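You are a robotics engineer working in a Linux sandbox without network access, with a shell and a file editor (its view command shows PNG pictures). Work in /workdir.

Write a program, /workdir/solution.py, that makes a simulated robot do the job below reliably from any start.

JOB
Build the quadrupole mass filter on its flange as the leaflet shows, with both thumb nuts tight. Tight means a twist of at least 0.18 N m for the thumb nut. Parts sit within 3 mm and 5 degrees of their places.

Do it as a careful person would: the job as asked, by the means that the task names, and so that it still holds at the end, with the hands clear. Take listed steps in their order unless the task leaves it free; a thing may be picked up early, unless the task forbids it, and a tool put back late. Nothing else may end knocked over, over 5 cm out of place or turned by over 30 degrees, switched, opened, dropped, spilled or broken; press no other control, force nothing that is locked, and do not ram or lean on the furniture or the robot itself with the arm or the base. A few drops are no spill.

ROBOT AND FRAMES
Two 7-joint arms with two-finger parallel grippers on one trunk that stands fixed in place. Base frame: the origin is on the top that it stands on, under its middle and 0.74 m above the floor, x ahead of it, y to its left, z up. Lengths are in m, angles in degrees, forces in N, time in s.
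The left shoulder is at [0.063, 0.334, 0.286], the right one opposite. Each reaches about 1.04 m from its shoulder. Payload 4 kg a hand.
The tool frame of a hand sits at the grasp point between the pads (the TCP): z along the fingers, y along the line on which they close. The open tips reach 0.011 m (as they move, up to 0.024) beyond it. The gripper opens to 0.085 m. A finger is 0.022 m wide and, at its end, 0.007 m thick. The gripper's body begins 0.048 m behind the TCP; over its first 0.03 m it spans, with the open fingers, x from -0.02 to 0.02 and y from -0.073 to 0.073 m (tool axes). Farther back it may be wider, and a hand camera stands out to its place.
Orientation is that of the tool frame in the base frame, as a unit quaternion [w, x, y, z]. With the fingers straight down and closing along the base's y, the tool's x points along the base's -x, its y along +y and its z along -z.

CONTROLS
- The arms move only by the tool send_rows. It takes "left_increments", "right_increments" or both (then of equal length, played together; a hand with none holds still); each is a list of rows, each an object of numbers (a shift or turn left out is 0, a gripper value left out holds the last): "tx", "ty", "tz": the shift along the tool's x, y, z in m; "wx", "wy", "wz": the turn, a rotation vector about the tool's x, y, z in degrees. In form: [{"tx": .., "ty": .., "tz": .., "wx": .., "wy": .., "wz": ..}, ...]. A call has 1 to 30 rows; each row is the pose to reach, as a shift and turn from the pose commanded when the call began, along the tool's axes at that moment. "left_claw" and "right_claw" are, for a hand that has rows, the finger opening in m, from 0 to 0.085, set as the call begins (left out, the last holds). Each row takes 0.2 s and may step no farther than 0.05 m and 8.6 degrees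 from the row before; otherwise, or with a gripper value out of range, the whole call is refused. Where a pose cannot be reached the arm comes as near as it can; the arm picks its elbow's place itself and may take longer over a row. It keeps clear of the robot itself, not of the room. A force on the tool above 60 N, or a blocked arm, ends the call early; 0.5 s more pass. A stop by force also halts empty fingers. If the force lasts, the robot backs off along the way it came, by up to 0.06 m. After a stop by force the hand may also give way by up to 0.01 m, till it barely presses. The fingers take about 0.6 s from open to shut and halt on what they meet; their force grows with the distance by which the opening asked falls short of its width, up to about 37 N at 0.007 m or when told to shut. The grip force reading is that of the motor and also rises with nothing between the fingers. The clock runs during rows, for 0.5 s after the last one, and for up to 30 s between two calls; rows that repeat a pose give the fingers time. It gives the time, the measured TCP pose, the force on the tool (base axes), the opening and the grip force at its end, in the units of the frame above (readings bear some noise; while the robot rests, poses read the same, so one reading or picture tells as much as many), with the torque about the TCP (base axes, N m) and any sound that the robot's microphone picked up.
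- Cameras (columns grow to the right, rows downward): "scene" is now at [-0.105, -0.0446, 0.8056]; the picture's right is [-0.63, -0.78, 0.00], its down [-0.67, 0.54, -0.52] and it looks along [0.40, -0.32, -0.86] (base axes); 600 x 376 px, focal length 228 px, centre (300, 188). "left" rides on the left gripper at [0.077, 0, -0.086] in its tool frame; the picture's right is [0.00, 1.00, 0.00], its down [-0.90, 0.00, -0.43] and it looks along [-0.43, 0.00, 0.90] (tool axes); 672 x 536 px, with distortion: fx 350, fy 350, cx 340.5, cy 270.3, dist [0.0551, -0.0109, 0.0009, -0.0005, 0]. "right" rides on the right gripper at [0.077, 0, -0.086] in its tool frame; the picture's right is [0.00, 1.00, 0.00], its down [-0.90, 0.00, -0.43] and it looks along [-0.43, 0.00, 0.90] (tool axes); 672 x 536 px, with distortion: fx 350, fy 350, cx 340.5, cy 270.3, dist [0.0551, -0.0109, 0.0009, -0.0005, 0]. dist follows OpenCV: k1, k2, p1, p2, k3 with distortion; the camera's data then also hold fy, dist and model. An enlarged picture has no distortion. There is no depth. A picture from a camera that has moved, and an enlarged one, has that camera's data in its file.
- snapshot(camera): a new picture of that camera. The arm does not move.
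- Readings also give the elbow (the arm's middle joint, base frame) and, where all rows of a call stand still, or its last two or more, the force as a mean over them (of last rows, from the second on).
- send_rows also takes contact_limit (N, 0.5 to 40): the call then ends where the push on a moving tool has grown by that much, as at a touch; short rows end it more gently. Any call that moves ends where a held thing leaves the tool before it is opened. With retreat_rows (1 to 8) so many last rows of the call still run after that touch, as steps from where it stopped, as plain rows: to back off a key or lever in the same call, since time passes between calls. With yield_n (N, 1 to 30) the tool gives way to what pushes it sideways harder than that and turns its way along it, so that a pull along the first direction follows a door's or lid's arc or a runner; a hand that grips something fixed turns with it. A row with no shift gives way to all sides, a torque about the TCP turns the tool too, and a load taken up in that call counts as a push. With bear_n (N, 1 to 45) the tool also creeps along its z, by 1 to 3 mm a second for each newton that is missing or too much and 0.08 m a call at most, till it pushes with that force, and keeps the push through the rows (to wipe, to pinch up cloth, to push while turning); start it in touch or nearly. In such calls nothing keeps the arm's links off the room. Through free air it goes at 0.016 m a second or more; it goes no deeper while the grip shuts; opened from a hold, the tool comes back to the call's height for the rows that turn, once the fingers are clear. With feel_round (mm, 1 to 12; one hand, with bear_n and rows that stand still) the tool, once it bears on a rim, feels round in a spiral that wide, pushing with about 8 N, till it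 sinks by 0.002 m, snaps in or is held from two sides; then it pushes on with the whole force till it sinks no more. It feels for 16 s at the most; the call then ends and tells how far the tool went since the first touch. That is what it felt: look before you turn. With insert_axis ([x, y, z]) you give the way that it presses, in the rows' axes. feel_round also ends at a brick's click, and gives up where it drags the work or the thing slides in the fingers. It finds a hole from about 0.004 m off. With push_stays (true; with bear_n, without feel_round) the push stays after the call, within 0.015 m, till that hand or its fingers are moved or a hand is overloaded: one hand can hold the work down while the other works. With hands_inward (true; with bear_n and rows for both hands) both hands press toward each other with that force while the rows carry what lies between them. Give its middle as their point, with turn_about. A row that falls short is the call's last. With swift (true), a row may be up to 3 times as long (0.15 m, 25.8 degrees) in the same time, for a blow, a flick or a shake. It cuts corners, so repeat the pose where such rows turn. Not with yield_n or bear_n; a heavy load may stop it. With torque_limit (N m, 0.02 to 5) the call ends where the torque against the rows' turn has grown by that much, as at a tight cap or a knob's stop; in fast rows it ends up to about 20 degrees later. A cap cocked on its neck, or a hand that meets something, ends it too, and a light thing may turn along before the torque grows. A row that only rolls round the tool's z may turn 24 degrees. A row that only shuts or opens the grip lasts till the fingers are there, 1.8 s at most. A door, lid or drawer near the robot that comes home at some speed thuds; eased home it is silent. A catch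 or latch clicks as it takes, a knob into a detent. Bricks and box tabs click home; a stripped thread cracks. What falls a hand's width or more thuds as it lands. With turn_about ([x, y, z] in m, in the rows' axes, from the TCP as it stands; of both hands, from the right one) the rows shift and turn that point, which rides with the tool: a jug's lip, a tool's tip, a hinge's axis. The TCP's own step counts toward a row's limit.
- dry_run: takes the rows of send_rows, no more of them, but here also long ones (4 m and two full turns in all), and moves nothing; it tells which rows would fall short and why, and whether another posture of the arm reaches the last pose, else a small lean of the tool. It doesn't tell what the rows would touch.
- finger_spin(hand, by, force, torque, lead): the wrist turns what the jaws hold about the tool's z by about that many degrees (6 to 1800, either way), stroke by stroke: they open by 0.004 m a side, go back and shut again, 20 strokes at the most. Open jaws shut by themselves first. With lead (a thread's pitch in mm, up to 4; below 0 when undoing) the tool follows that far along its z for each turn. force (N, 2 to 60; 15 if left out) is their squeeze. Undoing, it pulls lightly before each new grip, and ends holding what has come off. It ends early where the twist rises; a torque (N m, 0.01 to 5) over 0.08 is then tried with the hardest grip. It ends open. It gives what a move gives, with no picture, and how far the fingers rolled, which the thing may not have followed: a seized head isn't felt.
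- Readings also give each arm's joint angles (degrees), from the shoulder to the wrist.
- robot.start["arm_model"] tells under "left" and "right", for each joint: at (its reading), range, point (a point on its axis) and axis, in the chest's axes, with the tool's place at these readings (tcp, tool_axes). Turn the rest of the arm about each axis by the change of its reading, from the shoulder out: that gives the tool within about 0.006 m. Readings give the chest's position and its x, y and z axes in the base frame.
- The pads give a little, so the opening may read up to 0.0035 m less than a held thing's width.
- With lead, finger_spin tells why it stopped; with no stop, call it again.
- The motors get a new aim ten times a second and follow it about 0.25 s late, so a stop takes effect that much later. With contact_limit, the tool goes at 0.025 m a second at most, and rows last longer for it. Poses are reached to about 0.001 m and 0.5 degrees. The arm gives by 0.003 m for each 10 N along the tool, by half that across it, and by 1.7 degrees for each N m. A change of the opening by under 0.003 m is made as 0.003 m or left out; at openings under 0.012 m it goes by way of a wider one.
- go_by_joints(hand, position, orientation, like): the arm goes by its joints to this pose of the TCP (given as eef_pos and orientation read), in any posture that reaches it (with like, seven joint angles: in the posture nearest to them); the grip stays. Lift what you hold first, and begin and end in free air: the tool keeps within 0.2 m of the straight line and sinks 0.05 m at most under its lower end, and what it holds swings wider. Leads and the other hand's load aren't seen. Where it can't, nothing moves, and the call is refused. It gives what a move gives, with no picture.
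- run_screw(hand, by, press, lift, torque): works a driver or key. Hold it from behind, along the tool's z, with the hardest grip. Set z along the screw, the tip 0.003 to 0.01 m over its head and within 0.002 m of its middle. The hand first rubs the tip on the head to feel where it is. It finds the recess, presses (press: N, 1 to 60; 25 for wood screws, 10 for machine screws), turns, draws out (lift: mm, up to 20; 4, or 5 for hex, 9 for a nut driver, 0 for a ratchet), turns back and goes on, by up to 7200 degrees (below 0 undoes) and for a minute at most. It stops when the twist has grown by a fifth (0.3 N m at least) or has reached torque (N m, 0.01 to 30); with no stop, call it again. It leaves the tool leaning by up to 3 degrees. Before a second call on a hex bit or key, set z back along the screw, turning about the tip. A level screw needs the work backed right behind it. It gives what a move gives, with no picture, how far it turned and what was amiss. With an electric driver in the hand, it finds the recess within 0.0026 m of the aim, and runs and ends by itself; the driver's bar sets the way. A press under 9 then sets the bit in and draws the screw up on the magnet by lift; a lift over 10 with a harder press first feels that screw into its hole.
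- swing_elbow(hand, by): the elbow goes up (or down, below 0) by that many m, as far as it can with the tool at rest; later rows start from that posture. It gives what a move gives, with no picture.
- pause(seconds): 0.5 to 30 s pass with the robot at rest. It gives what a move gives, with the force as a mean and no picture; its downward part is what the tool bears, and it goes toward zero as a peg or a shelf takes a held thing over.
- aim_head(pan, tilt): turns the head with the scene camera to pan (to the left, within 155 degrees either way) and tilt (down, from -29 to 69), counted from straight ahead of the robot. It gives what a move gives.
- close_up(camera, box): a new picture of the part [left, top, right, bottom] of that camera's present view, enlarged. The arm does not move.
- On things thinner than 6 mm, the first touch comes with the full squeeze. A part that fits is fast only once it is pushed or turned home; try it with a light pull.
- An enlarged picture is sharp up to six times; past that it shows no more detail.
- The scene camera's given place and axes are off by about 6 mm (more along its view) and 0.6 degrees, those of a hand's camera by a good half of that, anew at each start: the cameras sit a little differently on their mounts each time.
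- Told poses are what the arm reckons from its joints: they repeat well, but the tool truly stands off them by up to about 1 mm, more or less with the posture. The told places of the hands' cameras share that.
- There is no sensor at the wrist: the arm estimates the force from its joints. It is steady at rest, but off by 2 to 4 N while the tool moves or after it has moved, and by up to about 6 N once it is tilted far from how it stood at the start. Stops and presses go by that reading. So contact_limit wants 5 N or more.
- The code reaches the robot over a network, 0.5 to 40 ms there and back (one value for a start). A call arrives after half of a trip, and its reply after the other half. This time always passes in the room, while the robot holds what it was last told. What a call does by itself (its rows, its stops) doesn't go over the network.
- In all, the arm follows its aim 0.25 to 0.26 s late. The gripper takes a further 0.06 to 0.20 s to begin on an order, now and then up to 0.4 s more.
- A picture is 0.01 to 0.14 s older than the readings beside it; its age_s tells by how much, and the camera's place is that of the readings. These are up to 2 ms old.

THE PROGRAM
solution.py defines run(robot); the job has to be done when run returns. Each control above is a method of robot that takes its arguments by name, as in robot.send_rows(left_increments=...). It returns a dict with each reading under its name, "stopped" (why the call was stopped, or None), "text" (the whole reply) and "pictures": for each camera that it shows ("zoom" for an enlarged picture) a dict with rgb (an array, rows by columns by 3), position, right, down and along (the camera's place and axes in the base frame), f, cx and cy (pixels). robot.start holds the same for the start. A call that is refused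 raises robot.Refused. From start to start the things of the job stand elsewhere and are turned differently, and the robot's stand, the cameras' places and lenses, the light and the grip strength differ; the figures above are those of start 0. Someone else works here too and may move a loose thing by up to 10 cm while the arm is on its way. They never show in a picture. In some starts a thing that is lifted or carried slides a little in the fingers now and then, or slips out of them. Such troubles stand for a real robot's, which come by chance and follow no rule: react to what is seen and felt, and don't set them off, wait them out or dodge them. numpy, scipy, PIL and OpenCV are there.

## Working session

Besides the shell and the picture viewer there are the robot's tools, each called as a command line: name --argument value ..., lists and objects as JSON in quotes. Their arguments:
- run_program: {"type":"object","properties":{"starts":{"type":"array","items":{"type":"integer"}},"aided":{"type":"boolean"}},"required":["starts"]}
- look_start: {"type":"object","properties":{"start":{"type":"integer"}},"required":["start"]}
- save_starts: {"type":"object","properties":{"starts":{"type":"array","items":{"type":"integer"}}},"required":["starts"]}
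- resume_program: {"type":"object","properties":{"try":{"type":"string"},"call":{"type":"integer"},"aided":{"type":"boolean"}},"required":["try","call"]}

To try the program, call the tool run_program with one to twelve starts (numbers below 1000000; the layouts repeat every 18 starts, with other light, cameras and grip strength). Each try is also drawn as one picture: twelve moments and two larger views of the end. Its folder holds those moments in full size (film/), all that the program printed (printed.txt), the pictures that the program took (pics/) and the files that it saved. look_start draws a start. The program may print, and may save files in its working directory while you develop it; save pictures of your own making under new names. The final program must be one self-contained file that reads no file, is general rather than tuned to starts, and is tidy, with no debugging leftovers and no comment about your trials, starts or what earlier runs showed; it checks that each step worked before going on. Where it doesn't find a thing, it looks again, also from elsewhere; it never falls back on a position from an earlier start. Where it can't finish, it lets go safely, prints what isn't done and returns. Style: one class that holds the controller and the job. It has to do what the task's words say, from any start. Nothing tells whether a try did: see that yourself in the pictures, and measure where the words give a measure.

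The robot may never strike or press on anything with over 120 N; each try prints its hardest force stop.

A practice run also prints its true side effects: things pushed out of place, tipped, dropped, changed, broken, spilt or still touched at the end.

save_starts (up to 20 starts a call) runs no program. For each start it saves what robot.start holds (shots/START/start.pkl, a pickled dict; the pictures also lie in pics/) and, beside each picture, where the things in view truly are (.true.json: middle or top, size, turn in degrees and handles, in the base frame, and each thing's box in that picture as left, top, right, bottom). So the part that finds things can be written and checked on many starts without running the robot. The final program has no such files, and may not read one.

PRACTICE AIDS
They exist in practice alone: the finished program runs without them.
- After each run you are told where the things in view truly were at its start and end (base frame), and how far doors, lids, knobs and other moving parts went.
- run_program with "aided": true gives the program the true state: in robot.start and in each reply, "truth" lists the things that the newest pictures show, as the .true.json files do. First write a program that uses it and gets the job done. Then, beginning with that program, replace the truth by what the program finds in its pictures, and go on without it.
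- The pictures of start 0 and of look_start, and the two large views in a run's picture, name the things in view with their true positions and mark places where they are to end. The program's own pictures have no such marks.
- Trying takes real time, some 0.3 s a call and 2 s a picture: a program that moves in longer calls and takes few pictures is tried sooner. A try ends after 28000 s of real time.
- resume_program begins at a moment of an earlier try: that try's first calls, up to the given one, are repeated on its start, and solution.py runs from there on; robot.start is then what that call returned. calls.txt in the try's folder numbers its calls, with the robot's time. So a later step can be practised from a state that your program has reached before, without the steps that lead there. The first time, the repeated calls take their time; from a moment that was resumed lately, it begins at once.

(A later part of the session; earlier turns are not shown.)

```bash
cd /workdir && cat dev/p3_look.py
```

```text
    # ---- Looking ----

    def seated_solids(self, flange):
        return np.vstack([NOTHING] + [placed(SOLIDS[s.kind], flange @ frame(s.seat)) for s in self.seated])

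    def fixtures(self):
        """The solids of the flange with its parts, and of the boards."""
        return np.vstack([placed(SOLIDS["flange"], self.flange), self.seated_solids(self.flange)]
                         + [placed(SOLIDS[name], pose) for name, pose in self.boards.items()])

    def obstacles(self, without=None):
        loose = [placed(SOLIDS[one.kind], one.pose) for one in self.loose if one is not without]
        return np.vstack([TABLE, self.leaflet, self.fixtures()] + loose)

    def look(self, hand, points, margin, hidden=NOTHING):
        """An enlarged picture from a hand's camera that shows some points, with a margin round them."""
        tool, lens, opening = self.tool(hand), self.lenses[hand], self.now[hand + "_gripper_width"]
        view = SimpleNamespace(pose=tool @ lens.pose @ self.mounts[hand], f=lens.f, centre=lens.centre)
        points, size = np.reshape(points, (-1, 3)), np.array(lens.rgb.shape[1::-1])
        at = self.project(view, points)
        reach = np.ptp(at, axis=0) / 2 + margin * lens.f / carry(inv(view.pose), points)[:, 2].mean()
        reach = size * np.clip(max(reach / size), 0.085, 0.5)
        middle = np.clip((at.min(0) + at.max(0)) / 2, reach, size - reach)
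        box = np.r_[middle - reach, middle + reach].astype(int).tolist()
        shot = self.robot.close_up(camera=hand, box=box)["pictures"]["zoom"]
        fingers = placed(hand_solids(opening, opening)[:7], tool)
        return self.prepared(shot, self.mounts[hand], np.vstack([fingers, hidden]))

    def watch(self, point, away, views, hands=SHOULDER):
        """Brings a camera before a point and gives its hand, or None.

        Each view is a bearing from the arm's side, a tilt from the vertical and a roll, the best first.
        """
        options = []
        for hand, (rank, (bearing, tilt, roll)) in product(hands, enumerate(views)):
            toward = azimuth(SHOULDER[hand] - point)
            sight = turn("z", toward + bearing) @ turn("y", tilt) @ turn("z", -bearing)
            axes = sight @ down(-roll, 10)
            goal = frame(point + away * sight[:, 2] - axes @ self.lenses[hand].pose[:3, 3], axes)
            options.append((self.strain(hand, goal) + 0.3 * rank + 0.8 * (hand in self.parked), hand, goal))
        for cost, hand, goal in sorted(options, key=lambda option: option[0]):
            if cost < np.inf and self.travel(hand, goal):
                return hand
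        return None

    def overview(self):
        """Enlarged pictures of the table from the head."""
        view, pictures = self.prepared(self.robot.snapshot(camera="scene")["pictures"]["scene"]), []
        size = np.array(view.rgb.shape[1::-1])
        for x, y in product((0.08, 0.42, 0.76), (-0.34, 0.0)):
            at = self.project(view, np.array(list(product((x - 0.18, x + 0.18), (y - 0.18, y + 0.18), [0]))))
            low, high = np.clip([at.min(0), at.max(0)], 0, size).astype(int).tolist()
            if min(np.subtract(high, low)) > 20:
                pictures.append(self.prepared(self.robot.close_up(camera="scene", box=low + high)["pictures"]["zoom"]))
        return pictures

    def find_leaflet(self):
        """Finds the leaflet where it stands before the robot, for the hands to keep clear of it."""
        self.robot.aim_head(pan=0, tilt=42)
        picture = self.prepared(self.robot.snapshot(camera="scene")["pictures"]["scene"])
        places, guesses = np.mgrid[0.3:1.0:0.008, -0.15:0.3:0.008, 0:1].reshape(3, -1, 1).transpose(1, 2, 0), []
        for yaw in range(-40, 41, 2):
            points, along = self.visible_edges(EDGES["leaflet"][::2], frame(axes=turn("z", yaw)), 10 * UP)
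            ways = self.project(picture, places + points + along * MM) - self.project(picture, places + points)
            score = self.agreement(picture, places + points, self.double_angle(ways))
            guesses.append((score.max(), frame(places[score.argmax(), 0], turn("z", yaw))))
        fits = [self.fit(picture, EDGES["leaflet"], guess, (5, 5, 3), (0.4, 0.4, 1))
                for _, guess in sorted(guesses, key=lambda guess: -guess[0])[:6]]
        best = max(fits, key=lambda fit: fit.merit)
        if best.support > 0.4:
            self.leaflet = placed(SOLIDS["leaflet"], best.pose)

    def spot(self, pictures, name, middle, reach, most):
        """Fits of the flange's face or of a board, the best first."""
        level, pixel, yaws = (16, 1.5, range(0, 45, 5)) if name == "flange" else (8, 3, range(-180, 180, 3))
        fits = []
        for guess in self.search(pictures, EDGES[name], np.eye(4), middle, reach, most, level * MM, pixel * MM, yaws):
            picture = min(pictures, key=lambda p: norm(self.project(p, guess[:3, 3]) - np.array(p.rgb.shape[1::-1]) / 2))
            fits.append(self.fit(picture, EDGES[name], guess, (2, 2, 2), (0.3, 0.3, 2)))
        return sorted(fits, key=lambda fit: -fit.merit)

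    def fit_flange(self, picture, guess, with_parts=False, slack=1):
        """Fits what shows of the flange and its studs and, if asked, of the parts on it."""
        groups = [FLANGE] + [EDGES[s.kind] + np.r_[s.seat / MM, np.zeros(10)] for s in self.seated if with_parts]
        edges = self.uncovered(np.vstack(groups), guess, picture, self.seated_solids(guess))
        level = frame(guess[:3, 3] * (1, 1, 0), turn("z", azimuth(guess[:3, 0])))
        return self.fit(picture, edges, level, (1.5, 1.5, 0.4 * slack), (0.07 * slack, 0.07 * slack, 1.5))

    def find_flange(self, picture, slack=1):
        """Finds the flange and the way its studs lie, anywhere in a picture."""
        fits = []
        for face in self.spot([picture], "flange", self.flange[:3, 3], 0.2, 3)[:1]:
            for degrees in range(0, 360, 45):
                fit = self.fit_flange(picture, face.pose @ frame(axes=turn("z", degrees)), True, slack)
                fit.merit -= 0.0002 * angle(fit.pose[:3, 0], self.flange[:3, 0])
                fits.append(fit)
        best = max(fits, key=lambda fit: fit.merit, default=None)
        if best and best.support > 0.45:
            self.flange = best.pose
            return True
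        return False

    def measure_flange(self, hand):
        """Renews the flange's pose; False if it has to be looked at again."""
        hidden = placed(SOLIDS[self.held.kind], self.tool(hand) @ self.held.pose) if self.held else NOTHING
        points = carry(self.flange, FLANGE[:, :3] * MM)
        fit = self.fit_flange(self.look(hand, points, 8 * MM, hidden), self.flange)
        if fit.support > 0.5:
            self.flange = fit.pose
            return True
        self.find_flange(self.look(hand, points, 0.12, hidden))
        return False

    def calibrate(self, hand):
        """Learns how a hand's camera sits on its mount, from views of the flange."""
        sightings = []
        for bearing, roll in ((180, 0), (90, 100), (0, 0), (-90, -100), (135, -50), (-135, 50)):
            middle = carry(self.flange, 0.02 * UP)
            if len(sightings) == 4 or not self.watch(middle, 0.29, [(bearing, t, roll) for t in (20, 12, 4, -4)], [hand]):
                continue
            if not sightings and not self.find_flange(self.look(hand, middle, 0.12), slack=10):
                return False
            picture = self.look(hand, carry(self.flange, FLANGE[:, :3] * MM), 12 * MM)
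            fit = self.fit_flange(picture, self.flange, slack=10)
            fit = self.fit(picture, FLANGE, fit.pose, (1.5, 1.5, 4), (0.7, 0.7, 1.5))
            if fit.support > 0.55:
                sightings.append((picture.pose, inv(picture.pose) @ fit.pose))
        if len(sightings) < 3:
            return False
        mount, flange, misfit = self.solve_mount(sightings, self.flange)
        if misfit < 10:
            self.mounts[hand], self.flange = self.mounts[hand] @ mount, flange
        return misfit < 10

    def has_colour(self, picture, kind, pose):
        model = PARTS[kind]
        pose = flipped(kind, pose) if pose[2, 2] < 0 else pose
        if not model.round:
            points = np.array(list(product((-0.04, -0.022, 0.022, 0.04), (-0.013, 0.013), [model.height])))
        elif pose[2, 2] > 0.7:
            points = circle({"rod": 3, "nut": 9}.get(kind, 5.3), model.height / MM)[:, :3] * MM
        else:
            points = np.outer(np.linspace(0.1, 0.9, 15), model.height * UP)
        at = self.project(picture, carry(pose, points))[None].astype(np.float32)
        red, green, blue = np.median(cv2.remap(picture.rgb, at, None, cv2.INTER_LINEAR)[0], axis=0) + 5.0
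        colour = np.log(red / green), np.log(red / blue), max(red, green, blue) / picture.white
        return np.all((model.colour[:, 0] < colour) & (colour < model.colour[:, 1]))

    def drop(self, kind, pose):
        """How far a part is above the nearest of the tops under its middle or, if it leans, under its lower end."""
        model, middle, fixtures = PARTS[kind], middle_of(kind, pose), self.fixtures()
        steep = abs(pose[2, 2])
        foot = middle - pose[:3, 2] * np.sign(pose[2, 2]) * model.height / 2 * (steep > 0.06)
        under = gaps([frame(foot * (1, 1, 0))], solid(0, 200)[None], fixtures)[0] < 0
        tops = list(fixtures[under, 2] + fixtures[under, 14]) or [0.0]
        lowest = middle[2] - (model.height * steep + model.width * norm(pose[:2, 2]) * (steep < 0.99)) / 2
        return min((lowest - top for top in tops), key=abs)

    def grounded(self, picture, kind, pose, within):
        """A part slid along the line of sight onto the top that is under it, if that is near enough."""
        drop, sight = self.drop(kind, pose), middle_of(kind, pose) - picture.pose[:3, 3]
        return shifted(pose, -sight * drop / sight[2]) if -4 * within < drop < within else pose

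    def rests(self, kind, place):
        """How a part may rest near a place: its pose over the origin, and how to search for it so."""
        model = PARTS[kind]
        floors, half = [8 * MM if model.round else 14 * MM], model.width / 2
        if kind in self.astray and norm((place - self.flange[:3, 3])[:2]) < 0.15:
            floors += [s.seat[2] + PARTS[s.kind].height for s in self.seated if not PARTS[s.kind].round][-1:]
        for floor in floors:
            pixel, yaws = (0.7 * MM, [0]) if model.round else (1.5 * MM, range(0, 180, 5))
            yield frame(floor * UP), dict(level=floor + model.height, pixel=pixel, yaws=yaws)
            if kind in self.astray and model.round:
                yaws = range(0, 180, 4) if model.either_way else range(0, 360, 8)
                yield (frame((model.height / 2, 0, floor + half), turn("y", -90)),
                       dict(level=floor + 1.5 * half, band=0.6 * half, pixel=half / 9, yaws=yaws))

    def masked(self, picture, kind):
        """Where a part of this kind may lie anywhere, the picture without the edges of all that is fixed."""
        if kind not in self.astray:
            return picture
        things = [(FLANGE, self.flange)] + [(EDGES[name], pose) for name, pose in self.boards.items()]
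        things += [(EDGES[s.kind], self.flange @ frame(s.seat)) for s in self.seated]
        clear, solids = (picture.margin > 0).astype(np.uint8), self.seated_solids(self.flange)
        for edges, pose in things:
            points, along = self.visible_edges(self.uncovered(edges, pose, picture, solids), pose, picture.pose[:3, 3])
            strokes = self.project(picture, np.stack([points - 3 * MM * along, points + 3 * MM * along], axis=1))
            cv2.polylines(clear, list(strokes.round().astype(np.int32)), False, 0)
        return SimpleNamespace(**{**vars(picture), "margin": cv2.distanceTransform(clear, cv2.DIST_L2, 3)})

    def fit_lying(self, picture, edges, pose, pivot, slide):
        """The rough pose of a part on its side, which may lean on something or lie on top of it."""
        level = unit(np.cross(pose[:3, 2], UP))
        axes = np.column_stack([np.cross(level, pose[:3, 2]), level, pose[:3, 2]])
        sight = np.column_stack([unit(picture.pose[:3, 3] - pivot), level, pose[:3, 2]])
        fits = [self.fit(picture, edges, pose, (1.5, 1.5, slide), (5, 5, 0.01), (axes, axes), pivot)]
        for tip, lift in product((-25, 0, 25), (0.01, 0.025)):
            guess = self.nudged(pose, pivot, np.r_[lift * sight[:, 0], np.radians(tip) * level])
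            fits.append(self.fit(picture, edges, guess, (8, 2, slide), (5, 9, 0.01), (sight, axes), pivot))
            fits[-1].merit -= 0.06
        return max(fits, key=lambda fit: fit.merit).pose

    def fit_part(self, picture, kind, pose, shift, twist):
        """Fits what shows of a part; its distance from the camera is the least certain.

        A part that has gone astray may be upside down, and a plate is then likeliest to lie flat.
        """
        model, upright, astray = PARTS[kind], abs(pose[2, 2]) > 0.7, kind in self.astray
        pivot = middle_of(kind, pose) + upright * np.sign(pose[2, 2]) * pose[:3, 2] * model.height / 2
        sight = rotation(swing(UP, picture.pose[:3, 3] - pivot))
        shifts, twists = (shift, shift, 2.5 * shift), (twist, twist, 0.01 if model.round else 4)
        fits = []
        for way in [pose] + [flipped(kind, pose)] * (astray and not model.either_way):
            edges = self.uncovered(EDGES[kind], way, picture, self.fixtures())
            if not upright:
                way = self.fit_lying(picture, edges, way, pivot, model.height / MM / 12)
            fits.append(self.fit(picture, edges, way, shifts, twists, (sight, way[:3, :3]), pivot))
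            if model.round:
                fits[-1].pose = self.grounded(picture, kind, fits[-1].pose, 5 * MM)
            elif astray:
                flat = self.nudged(way, pivot, np.r_[0, 0, 0, swing(way[:3, 2], way[2, 2] * UP)])
                flat = self.grounded(picture, kind, flat, 20 * MM)
                fits.append(self.fit(picture, edges, flat, (shift, shift, 0.3), (0.2, 0.2, 4)))
                fits[-1].evidence *= 1.15
        return max(fits, key=lambda fit: fit.evidence)

    def sightings(self, picture, kind, middle, reach):
        """The fits of all that looks like a part of a kind."""
        model, astray, picture = PARTS[kind], kind in self.astray, self.masked(picture, kind)
        for rest, how in self.rests(kind, middle):
            shown, (shift, twist, least) = picture, (1.2, 1.5, 0.42) if model.round else (2, 10, 0.55)
            if kind == "rod" and rest[2, 2] < 0.7:
                shown, least = self.golden(picture), 0.33
            guesses = [self.grounded(picture, kind, guess, 10 * MM * (astray and model.round))
                       for guess in self.search([shown], EDGES[kind], rest, middle, reach, 200 if astray else 40, **how)
                       if self.has_colour(picture, kind, guess) and abs(self.drop(kind, guess)) < 40 * MM]
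            for guess in guesses[:self.left(kind) + (6 if astray else 3)]:
                fit = self.fit_part(shown, kind, guess, shift, twist)
                if fit.support > least and self.has_colour(picture, kind, fit.pose):
                    yield SimpleNamespace(kind=kind, **vars(fit))

    def find_parts(self, picture, kinds, middle, reach):
        """The parts of these kinds that show in a picture; where two fits overlap, the better founded one."""
        found = [one for kind in kinds for one in self.sightings(picture, kind, middle, reach)]
        kept, taken = [], np.vstack([TABLE, placed(SOLIDS["flange"][0], self.flange), self.seated_solids(self.flange)])
        for one in sorted(found, key=lambda one: -one.evidence):
            free = gaps([one.pose], np.array(SOLIDS[one.kind]), taken).min() > -8 * MM
            if free and sum(other.kind == one.kind for other in kept) < self.left(one.kind) and not any(
                    self.overlays(picture, one, other) for other in kept):
                kept.append(one)
                taken = np.vstack([taken, placed(SOLIDS[one.kind], one.pose)])
        return kept

    def overlays(self, picture, one, other):
        """Whether a part's highest face shows just where another part does."""
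        eye, top = picture.pose[:3, 3], max((pose[:3, 3] for pose in (one.pose, flipped(one.kind, one.pose))),
                                            key=lambda point: point[2])
        return not self.in_sight(top[None] + 0.2 * unit(top - eye), eye, placed(SOLIDS[other.kind], other.pose))[0]

    def left(self, kind):
        """How many parts of a kind are still to be put in."""
        return sum(s.kind == kind for s in STEPS[len(self.seated):])

    def survey(self, place, kinds, attempt=0):
        """Looks at a place from above, and renews what is known of the boards and parts there."""
        roll = (0, 60, -60, 110, -110)[attempt % 5]
        hand = self.watch(place, 0.33, [(0, tilt, roll) for tilt in (5, -8, 18, 30, -20)])
        if hand is None:
            return []
        picture = self.look(hand, place, 0.135, self.leaflet)
        for name in {PARTS[kind].board for kind in kinds}:
            for fit in self.spot([picture], name, place, 0.25, 3)[:1]:
                if fit.support > 0.5:
                    self.boards[name] = fit.pose
        found = self.find_parts(picture, [kind for kind in kinds if self.left(kind)], place, 0.18)
        self.loose = found + [one for one in self.loose
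                              if one.kind not in kinds or norm((one.pose[:3, 3] - place)[:2]) > 0.15]
        return found

    def locate(self, kind, attempt):
        """Finds the loose parts of a kind: where one was lost, on their board, or anywhere on the table.

        With each second attempt it looks at one more place before it settles for what it has seen.
        """
        board = PARTS[kind].board
        kinds = [other for other in PARTS if PARTS[other].board == board]
        places = [self.astray[kind]] if kind in self.astray else []
        places += [self.boards[board][:3, 3]] if board in self.boards else self.leads[board]
        raster = np.array(list(product(np.arange(0.06, 0.9, 0.16), np.arange(-0.32, 0.05, 0.17), [0])))
        places += sorted(raster, key=lambda place: norm(place - (places or [self.flange[:3, 3]])[0]))
        for number, place in enumerate(places):
            if number == 1:
                self.astray.setdefault(kind, places[0])
            self.survey(np.r_[place[:2], 0.03], kinds, attempt)
            known = [one for one in self.loose if one.kind == kind]
            if known and number >= attempt // 2:
                if number:
                    self.astray[kind] = max(known, key=lambda one: one.merit).pose[:3, 3]
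                return known
        raise RuntimeError(f"no {kind} is to be seen")

    def check_grip(self, hand):
        """Sees how the held part lies between the fingers, and renews what is known of it."""
        kind, tool = self.held.kind, self.tool(hand)
        pose, pivot = tool @ self.held.pose, carry(tool, (fingertip(PARTS[kind].width) - 5 * MM) * UP)

        def fit(guess, slide, swivel):
            return self.fit(picture, EDGES[kind], guess, (slide, 0.3 + slide / 15, slide),
                            (min(swivel, 1.5), swivel, min(swivel, 1.5)), (tool[:3, :3], tool[:3, :3]), pivot)

        picture = self.look(hand, outline(kind, pose), 10 * MM)
        best, far = fit(pose, 0.6, 0.5), fit(pose, 3, 5)
        if far.merit > best.merit + 0.02:
            best = fit(far.pose, 1, 0.8)
        if best.support < 0.55:
            picture = self.look(hand, outline(kind, pose), 35 * MM)
            for degrees in range(-40, 41, 8):
                guess = self.nudged(pose, pivot, np.r_[0, 0, 0, np.radians(degrees) * tool[:3, 1]])
                best = max(best, fit(fit(guess, 6, 4).pose, 1, 0.8), key=lambda fit: fit.merit)
        if best.support < 0.42:
            raise RuntimeError(f"the {kind} cannot be made out between the fingers")
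        self.held.pose = inv(tool) @ best.pose

    def inspect(self, step):
        """The pose of a part on its stud or in its hole, at whatever height; None if it is not there."""
        twist = 0.3 if PARTS[step.kind].round else 1.0
        upper = EDGES[step.kind][EDGES[step.kind][:, 2] > PARTS[step.kind].height / MM - 20]
        views = [(bearing, 22, roll) for bearing, roll in ((90, 60), (-90, -60), (0, 0), (180, 0), (45, 0), (-135, 0))]
        for attempt in range(3):
            hand = self.watch(carry(self.flange, 0.09 * UP), 0.23, views[2 * attempt:])
            if not (hand and self.measure_flange(hand)):
                continue
            poses = [self.flange @ frame(np.r_[step.seat[:2], height])
                     for height in np.arange(step.seat[2], step.entry + 3 * MM, 3 * MM)]
            picture = self.look(hand, [outline(step.kind, pose) for pose in (poses[0], poses[-1])], 5 * MM)
            fits = []
            for pose in poses:
                edges = self.uncovered(upper, pose, picture, self.seated_solids(self.flange))
                fits.append(self.fit(picture, edges, pose, (0.8, 0.8, 1.2), (twist, twist, twist / 2)))
                if fits[-1].support > 0.7:
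                    break
            best = max(fits, key=lambda fit: fit.merit)
            if best.support > (0.38 if self.has_colour(picture, step.kind, best.pose) else 0.55):
                return best.pose
        return None
```

```bash
cd /workdir && cat dev/p4_hand.py dev/p5_job.py
```

```text
    # ---- Taking and putting ----

    @staticmethod
    def grips(kind):
        """Ways to hold a part: a cost, and the tool's pose in the part's frame."""
        model = PARTS[kind]
        rim = (4 if kind == "nut" else 2) * MM
        axis = np.outer(np.arange(rim, model.height - rim + 0.1 * MM, 0.5 * MM), UP)
        offsets = (0, 2, -2, 4.5, -4.5, 7, -7) if model.round else (0, 12, -12, 33, -33)
        leans = (0, 12, -12, 24, -24, 36, -36, 48, -48) + (60, -60, 72, -72, 90) * model.round
        for lean, offset, (rank, depth) in product(leans, offsets, enumerate(model.depths)):
            axes, tip = down(0, lean), np.array([offset * MM, 0, model.height - depth])
            cost = 0.4 * rank + abs(lean) / (30 if lean > 0 else 16) + abs(offset) / (3 if model.round else 25)
            if model.round:
                x, _, z = ((axis - tip) @ axes).T
                bite = 0.5 * np.sum((np.abs(x) < 10 * MM) & (z < -MM))
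                cost += 6 / min(bite, 8) if bite > 3 else np.inf
            if cost < np.inf and (depth > 0 or abs(lean) > 30):
                yield cost, frame(tip - axes[:, 2] * fingertip(model.width), axes)

    @staticmethod
    def spins(kind):
        return [frame(axes=turn("z", degrees)) for degrees in range(0, 360, 15 if PARTS[kind].round else 180)]

    @staticmethod
    def above(tool, height):
        """The tool drawn back upward, in the plane between its fingers."""
        return shifted(tool, height * unit(UP - tool[:3, 1] * tool[2, 1]))

    def placings(self, hand, step, grip):
        """Ways to bring a part so held to its seat, the best first: a cost, its spin, and how high it is let go."""
        model, options, others = PARTS[step.kind], [], self.obstacles()
        own = hand_solids(model.width, model.width + 7 * MM)
        lowest = (THREAD_START - 3 * MM if step.kind == "nut" else step.seat[2] + MM)
        heights = lowest + np.array([0, 2, 4, 7, 10, 13, 16, 20, 24, 28, 34, 42, 52, 65, 80, 100, 130]) * MM
        heights = np.r_[heights[heights < step.entry], step.entry + 10 * MM]
        for spin in self.spins(step.kind):
            tools = [self.flange @ frame(np.r_[step.seat[:2], height]) @ spin @ grip for height in heights]
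            strain = max(self.strain(hand, tools[0]), self.strain(hand, tools[-1]))
            if strain < np.inf:
                gap = np.minimum.accumulate(gaps(tools, own, others).min(1)[::-1])[::-1]
                costs = np.where((gap > MM) & (heights <= step.latest), strain + (heights - lowest) / 0.04, np.inf)
                costs += 1.5 * np.exp(-gap / (2 * MM))
                options.append((costs.min(), spin, heights[costs.argmin()]))
        return sorted((option for option in options if option[0] < np.inf), key=lambda option: option[0])

    def attitudes(self, kind, grip):
        """Ways to put a part so held on the table: a cost, and its pose over the origin.

        It may stand, lie on its side, or lean so far toward its underside that it tips onto it.
        """
        model, own = PARTS[kind], hand_solids(PARTS[kind].width, PARTS[kind].width + 7 * MM)
        for tilt in (0,) + (90, -90) * model.round + (35, -35, 55, -55) * (not model.either_way):
            rest = frame(axes=turn("y", tilt)) @ frame(-model.height / 2 * UP)
            sunk = gaps([rest], np.array(SOLIDS[kind]), TABLE[None]).min()
            fall = max(0, sunk - gaps([rest @ grip], own, TABLE[None]).min())
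            lean = angle((rest @ grip)[:3, 2], -UP)
            if lean < 80 and fall < 15 * MM:
                yield abs(tilt) / 25 + (lean / 50) ** 2 + 150 * fall, shifted(rest, (fall - sunk) * UP)

    def grasps(self, parts, step, detour):
        """Ways to take one of the parts, the best first.

        With a direct grasp the part can go into its seat; with any other it has to be set down first, at the
        cost of a detour. Each way is worked out only when it is the cheapest left: first its hand, then its opening.
        """
        model, queue, known, order = PARTS[step.kind], [], {}, count()

        def offer(cost, **details):
            if cost < np.inf:
                heappush(queue, (cost, next(order), SimpleNamespace(**details)))

        def onward(hand, hold):
            if (hand, id(hold)) not in known:
                seats = self.placings(hand, step, hold) if angle(hold[:3, 2], -UP) < 50 else []
                known[hand, id(hold)] = [min((option[0] for option in options), default=np.inf)
                                         for options in (seats, self.attitudes(step.kind, hold))]
            return known[hand, id(hold)]

        same, over = np.eye(4), flipped(step.kind, np.eye(4))
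        for one, (cost, hold) in product(parts, self.grips(step.kind)):
            lever = abs(carry(hold, fingertip(model.width) * UP)[2] - model.height / 2) * norm(one.pose[:2, 2])
            for end in (same, over):
                if (one.pose @ end)[2, 2] > -0.6:
                    offer(cost + 120 * lever - one.merit, part=one, end=end if model.either_way else same,
                          hold=hold if model.either_way else end @ hold)
        while queue:
            cost, _, grasp = heappop(queue)
            if hasattr(grasp, "opening"):
                yield grasp
            elif hasattr(grasp, "hand"):
                tools = [self.above(grasp.part.pose @ grasp.grip, height * MM) for height in (0, 7, 16, 30, 50)]
                for play, extra in ((12 * MM, 0), (6 * MM, 0.7), (3.5 * MM, 2.5)):
                    gap = gaps(tools, hand_solids(model.width, model.width + play), self.obstacles(grasp.part)).min(0)
                    if gap.min() > 0 and self.strain(grasp.hand, tools[-1]) < np.inf:
                        seat, table = onward(grasp.hand, grasp.hold)
                        direct = grasp.square and seat < np.inf
                        extra += 1.5 * np.exp(-gap / (2 * MM)).sum() + (seat if direct else table + detour)
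                        offer(cost + extra, opening=model.width + play, direct=direct, **vars(grasp))
            else:
                for spin, hand in product(self.spins(step.kind), SHOULDER):
                    grip = grasp.end @ spin @ grasp.hold
                    tool = grasp.part.pose @ grip
                    if tool[2, 2] < -0.55:
                        extra = self.strain(hand, tool) + 0.5 * (hand in self.parked) + 2 * abs(tool[2, 1])
                        offer(cost + extra, hand=hand, grip=grip, square=True, **vars(grasp))
                        if not model.round and abs(tool[2, 1]) > 0.05:
                            tip = frame(fingertip(model.width) * UP)
                            level = frame(axes=turn("x", np.degrees(np.arctan(-tool[2, 1] / tool[2, 2]))))
                            offer(cost + extra, hand=hand, grip=grip @ tip @ level @ inv(tip), square=False, **vars(grasp))

    def approach(self, parts, step, detour):
        """Brings a hand over one of the parts, and gives the grasp once a close look agrees with it."""
        model = PARTS[step.kind]
        refused = []
        for _ in range(6):
            for grasp in self.grasps(parts, step, detour):
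                one, tool = grasp.part, grasp.part.pose @ grasp.grip
                if len(refused) < 100 and not any(alike(tool, other, 8 * MM) for other in refused):
                    if self.travel(grasp.hand, self.above(tool, 50 * MM), [tool], grasp.opening):
                        break
                    refused.append(tool)
            else:
                raise RuntimeError(f"there is no way to take the {step.kind}")
            picture = self.look(grasp.hand, outline(one.kind, one.pose), (10 if one.pose[2, 2] > 0.99 else 22) * MM)
            fit = self.fit_part(self.masked(picture, one.kind), one.kind, one.pose, 1.5, 2 if model.round else 4)
            if fit.support < 0.48:
                parts, self.loose = ([other for other in group if other is not one] for group in (parts, self.loose))
                if not parts:
                    raise RuntimeError(f"the {step.kind} is not where it was seen")
                continue
            one.pose, parts = fit.pose, [one]
            if alike(one.pose @ grasp.grip, tool, 2.5 * MM):
                return grasp
        raise RuntimeError(f"the looks at the {step.kind} do not agree")

    def take(self, grasp):
        """Goes down to a part and shuts the fingers on it."""
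        hand, one, tool = grasp.hand, grasp.part, grasp.part.pose @ grasp.grip
        self.move(hand, self.above(tool, 25 * MM))
        self.move(hand, tool, 0.005, contact_limit=8)
        if distance(self.tool(hand), tool) > 2.5 * MM:
            raise RuntimeError(f"the fingers met something on their way to the {one.kind}")
        self.move(hand, self.aim[hand], opening=0)
        self.loose = [other for other in self.loose if other is not one]
        if abs(self.now[hand + "_gripper_width"] - PARTS[one.kind].width) > 2.5 * MM:
            self.move(hand, self.aim[hand], opening=grasp.opening)
            raise RuntimeError(f"the fingers did not shut on the {one.kind}")
        self.held = SimpleNamespace(kind=one.kind, hand=hand, pose=inv(grasp.hold))

    def let_go(self):
        hand, width = self.held.hand, PARTS[self.held.kind].width
        self.part_with()
        self.move(hand, self.aim[hand], opening=width + 7 * MM)

    def carry_to_flange(self, step):
        """Takes the held part to where the camera sees the flange past it, and measures the flange."""
        hand, model = self.held.hand, PARTS[step.kind]
        face = EDGES["flange"][:, :3] * MM
        own = np.vstack([hand_solids(model.width, model.width)[:7], placed(SOLIDS[step.kind], self.held.pose)])
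        for attempt in range(3):
            options = []
            for cost, spin, _ in self.placings(hand, step, inv(self.held.pose))[:3]:
                hover = self.flange @ frame(np.r_[step.seat[:2], 0.18]) @ spin @ inv(self.held.pose)
                for x, y in product(np.arange(-0.12, 0.13, 0.04), repeat=2):
                    tool = shifted(hover, (x, y, 0.02 * attempt))
                    camera = SimpleNamespace(**{**vars(self.lenses[hand]), "pose": tool @ self.lenses[hand].pose})
                    points = carry(self.flange, face)
                    shown = np.all(np.abs(self.project(camera, points) / camera.centre - 1) < 0.9, axis=1)
                    shown &= self.in_sight(points, camera.pose[:3, 3],
                                           np.vstack([placed(own, tool), self.seated_solids(self.flange)]))
                    options.append((cost + self.strain(hand, tool) - 6 * shown.mean() + 4 * np.hypot(x, y), tool))
            options = [tool for cost, tool in sorted(options, key=lambda option: option[0])[:8] if cost < np.inf]
            if any(self.travel(hand, tool) for tool in options) and self.measure_flange(hand):
                return
        raise RuntimeError(f"the {step.kind} cannot be brought to the flange")

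    def seat_pose(self, step, spin, height, aside=(0, 0)):
        """The tool's pose with the held part over its seat."""
        return self.flange @ frame(np.r_[step.seat[:2] + aside, height]) @ spin @ inv(self.held.pose)

    def held_height(self):
        """How high over the table the held part's underside is; of a plate, at the higher of its holes."""
        pose = inv(self.flange) @ self.tool(self.held.hand) @ self.held.pose
        return pose[2, 3] + abs(pose[2, 0]) * (0 if PARTS[self.held.kind].round else 34 * MM)

    def ease_past(self, step, spin, edge, attempt):
        """Lowers the held part past an edge at some height, and tells whether it got past.

        Later attempts aim a little aside. Where the part is caught, it goes on in a small helix.
        """
        def ring(radius, phase):
            return radius * np.array([np.cos(phase), np.sin(phase)])

        hand, aside = self.held.hand, ring(min(attempt, 1.5) * 0.5 * MM, 2.4 * attempt)
        spin = spin @ frame(axes=turn("z", (0, 0, 0.6, -0.6)[attempt % 4]))
        self.move(hand, self.seat_pose(step, spin, edge + 3 * MM, aside), 3 * MM, contact_limit=10)
        below = self.seat_pose(step, spin, edge - 6 * MM, aside)
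        if not self.move(hand, below, 1.5 * MM, contact_limit=6):
            heights = self.held_height() - 0.2 * MM * np.arange(14)
            self.play(hand, [self.seat_pose(step, spin, height, aside + ring(1.1 * MM, 1.1 * i))
                             for i, height in enumerate(heights)] + [self.seat_pose(step, spin, heights[-1], aside)])
            self.move(hand, below, 1.5 * MM, contact_limit=6)
        self.check_grip(hand)
        return self.held_height() < edge - 3.5 * MM

    def enter(self, step):
        """Starts the held part onto the studs or into its hole; gives its spin and how high it is to be let go."""
        hand = self.held.hand
        for attempt in range(4):
            for _ in range(3):
                for _, spin, release in self.placings(hand, step, inv(self.held.pose))[:8]:
                    hover = self.seat_pose(step, spin, step.entry + 10 * MM)
                    if self.travel(hand, hover, [self.seat_pose(step, spin, release)]):
                        break
                else:
                    raise RuntimeError(f"the {step.kind} cannot go into its seat as it is held")
                self.check_grip(hand)
                if distance(self.seat_pose(step, spin, step.entry + 10 * MM), hover) < 2 * MM:
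                    break
            if self.ease_past(step, spin, step.entry, attempt):
                return spin, release
            self.move(hand, shifted(self.aim[hand], 18 * MM * UP), 0.005)
            self.carry_to_flange(step)
        raise RuntimeError(f"the {step.kind} does not go in")

    def lower(self, step, spin, release):
        """Slides the held part down its guide, lets it go and draws the hand clear."""
        hand = self.held.hand
        if step.entry > STUD_STEP > step.latest and self.held_height() > STUD_STEP - 3 * MM:
            any(self.ease_past(step, spin, STUD_STEP, attempt) for attempt in range(8))
        if release < self.held_height() - MM:
            self.move(hand, self.seat_pose(step, spin, release), 0.004, contact_limit=8)
        self.let_go()
        self.rise(hand)

    def rise(self, hand):
        """Draws an empty hand straight up: over the studs if it is near them, else a little."""
        place = self.aim[hand][:3, 3]
        near = norm((place - self.flange[:3, 3])[:2]) < 0.12
        self.move(hand, shifted(self.aim[hand], UP * max(0.03, near * (0.2 - place[2]))))

    def free_spots(self):
        """Poses on the table for the held part, the best first."""
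        hand, kind, grip = self.held.hand, self.held.kind, inv(self.held.pose)
        width, others, options = PARTS[kind].width, self.obstacles()[1:], []
        own = np.vstack([hand_solids(width, width + 7 * MM), placed(SOLIDS[kind], self.held.pose)])
        spots = [frame(self.flange[:3, 3] * (1, 1, 0) + (x, y, 0))
                 for x, y in product(np.arange(-0.18, 0.19, 0.03), np.arange(-0.12, 0.04, 0.03))]
        crowding = -gaps(spots, solid(0, 100, radius=50)[None], others).min(1) / 0.02 + self.dice.random(len(spots))
        for (cost, rest), i, yaw in product(self.attitudes(kind, grip), np.argsort(crowding)[:12], range(0, 360, 30)):
            pose = spots[i] @ frame(axes=turn("z", yaw)) @ rest
            cost += crowding[i] + self.strain(hand, pose @ grip)
            if cost < np.inf and gaps([pose @ grip], own, others).min() > 8 * MM:
                options.append((cost, pose))
        return [pose for _, pose in sorted(options, key=lambda option: option[0])]

    def set_down(self):
        """Puts the held part on a free spot of the table, from where it can be taken anew."""
        hand, kind, grip = self.held.hand, self.held.kind, inv(self.held.pose)
        for pose in self.free_spots()[:60]:
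            if self.travel(hand, shifted(pose @ grip, 30 * MM * UP), [pose @ grip]):
                self.move(hand, shifted(pose @ grip, -2 * MM * UP), 0.004, contact_limit=6)
                break
        else:
            self.move(hand, shifted(self.aim[hand], -self.aim[hand][2, 3] * UP), 0.004, contact_limit=6)
        self.let_go()
        self.astray[kind] = self.released.pop()
        self.rise(hand)

    # ---- The job ----

    def prepare(self):
        """Finds the flange and the boards, and calibrates the hands' cameras."""
        for hand in SHOULDER:
            self.park(hand)
        self.find_leaflet()
        for pan, tilt in ((-25, 60), (-40, 55), (0, 55), (-10, 68)):
            self.robot.aim_head(pan=pan, tilt=tilt)
            pictures, middle = self.overview(), np.array([0.42, -0.15, 0])
            for board in self.leads:
                self.leads[board] = [fit.pose[:3, 3] for fit in self.spot(pictures, board, middle, 0.6, 4)[:2]]
            for fit in self.spot(pictures, "flange", middle, 0.55, 4)[:2]:
                self.flange = fit.pose
                if fit.support > 0.4 and all(self.calibrate(hand) or self.calibrate(hand) for hand in ("right", "left")):
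                    return
            for hand in SHOULDER:
                self.park(hand)
        raise RuntimeError("the flange is not to be seen")

    def recover(self):
        """After a setback: puts down what is held, and draws the working hand clear."""
        if self.held:
            hand = self.held.hand
            try:
                self.rise(hand)
                self.set_down()
            except (RuntimeError, self.robot.Refused) as setback:
                print(f"Setback: {setback}.")
        for hand in SHOULDER:
            if hand not in self.parked and not self.held:
                self.rise(hand)

    def install(self, step):
        """Puts a part into its seat; each round begins with a look at how far that has come."""
        self.released = []
        for attempt in range(16):
            try:
                near = any(norm((place - self.flange[:3, 3])[:2]) < 0.09 for place in self.released)
                pose = self.inspect(step) if near else None
                height = None if pose is None else (inv(self.flange) @ pose)[2, 3]
                if pose is None:
                    grasp = self.approach(self.locate(step.kind, attempt), step, detour=5)
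                    self.take(grasp)
                    if not self.move(grasp.hand, shifted(self.aim[grasp.hand], 36 * MM * UP), 0.008, contact_limit=15):
                        raise RuntimeError(f"the {step.kind} does not come free")
                    if grasp.direct:
                        self.carry_to_flange(step)
                        self.lower(step, *self.enter(step))
                    else:
                        self.set_down()
                elif abs(height - step.seat[2]) < 2 * MM:
                    self.seated.append(step)
                    return
                elif step.kind == "nut" and height < THREAD_START + 2 * MM:
                    self.run_down(step, height)
                else:
                    self.free(step, pose)
            except (RuntimeError, self.robot.Refused) as setback:
                print(f"Setback: {setback}.")
                self.recover()
        raise RuntimeError(f"the {step.kind} is not in its seat")

    def free(self, step, pose):
        """Takes hold of a part that hangs above its seat, and works it down."""
        grasp = self.approach([SimpleNamespace(kind=step.kind, pose=pose, merit=0)], step, detour=np.inf)
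        self.take(grasp)
        held = inv(self.flange) @ self.aim[grasp.hand] @ self.held.pose
        spin = frame(axes=turn("z", azimuth(held[:3, 0])))
        options = self.placings(grasp.hand, step, grasp.hold)
        release = min(options, key=lambda option: norm(option[1] - spin))[2]
        any(self.ease_past(step, spin, max(held[2, 3], release + 6 * MM), attempt) for attempt in range(4))
        self.lower(step, spin, release)

    def straddle(self, step, height):
        """Sets open fingers round a nut on its stud, with room to turn; gives the hand."""
        model = PARTS["nut"]
        place = carry(self.flange, np.r_[step.seat[:2], height + model.height - 10 * MM + fingertip(model.width)])
        tools = {hand: frame(place, down(azimuth(SHOULDER[hand] - place) + 60)) for hand in SHOULDER}
        for hand in sorted(tools, key=lambda hand: self.strain(hand, tools[hand]) + (hand in self.parked)):
            if self.travel(hand, shifted(tools[hand], 25 * MM * UP), [tools[hand]], model.width + 10 * MM):
                if self.move(hand, tools[hand], 0.004, contact_limit=8):
                    return hand
                break
        raise RuntimeError("the fingers do not get round the nut")

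    def run_down(self, step, height):
        """Spins a nut down its thread until it meets the lens."""
        hand = self.straddle(step, height)
        lowest = self.aim[hand][2, 3] - (height - step.seat[2]) - MM
        for _ in range(6):
            self.now = self.robot.finger_spin(hand=hand, by=720, force=15, torque=0.25, lead=1.0)
            self.aim[hand] = self.tool(hand)
            if self.now["stopped"] or self.aim[hand][2, 3] < lowest:
                break
        self.rise(hand)
        self.unwind(hand)

    def wring(self, step):
        """Turns a seated nut on with the hardest grip, and tells whether it is tight.

        It is, once it bears twice the twist that is asked for, or stands still while its corners prise the fingers open.
        """
        hand = self.straddle(step, step.seat[2])
        self.move(hand, self.aim[hand], opening=0)
        slack = self.robot.pause(seconds=0.5)[hand + "_wrist_torque"][2]
        twists, widths, tight = [0.0], [self.now[hand + "_gripper_width"]], False
        while not tight and len(twists) < 22 and self.move(hand, self.aim[hand] @ frame(axes=turn("z", 5))):
            twists.append(self.now[hand + "_wrist_torque"][2] - slack)
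            widths.append(self.now[hand + "_gripper_width"])
            prised = widths[-1] > min(widths) + 0.6 * MM and np.ptp(twists) > TIGHT
            tight = prised or min(twists[-2:]) > 2.3 * TIGHT
        self.move(hand, self.aim[hand], opening=PARTS["nut"].width + 10 * MM)
        self.rise(hand)
        self.unwind(hand)
        return tight

    def tighten(self, step):
        for attempt in range(5):
            try:
                self.inspect(step)
                if attempt:
                    self.run_down(step, step.seat[2] + MM)
                if self.wring(step):
                    return
            except (RuntimeError, self.robot.Refused) as setback:
                print(f"Setback: {setback}.")
                self.recover()
        raise RuntimeError("a thumb nut is not tight")

    def build(self):
        try:
            self.prepare()
            self.locate("rod", 0)
            for step in STEPS:
                self.install(step)
            for step in STEPS[-2:]:
                self.tighten(step)
            print("The mass filter is built, and both thumb nuts are tight.")
        except (RuntimeError, self.robot.Refused) as failure:
            missing = [step.kind for step in STEPS[len(self.seated):]] + ["tightening the nuts"]
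            print(f"Not finished: {failure}. Still to do: {', '.join(missing)}.")
            self.recover()
        for hand in SHOULDER:
            with suppress(RuntimeError, self.robot.Refused):
                self.park(hand)


def run(robot):
    Builder(robot).build()
```

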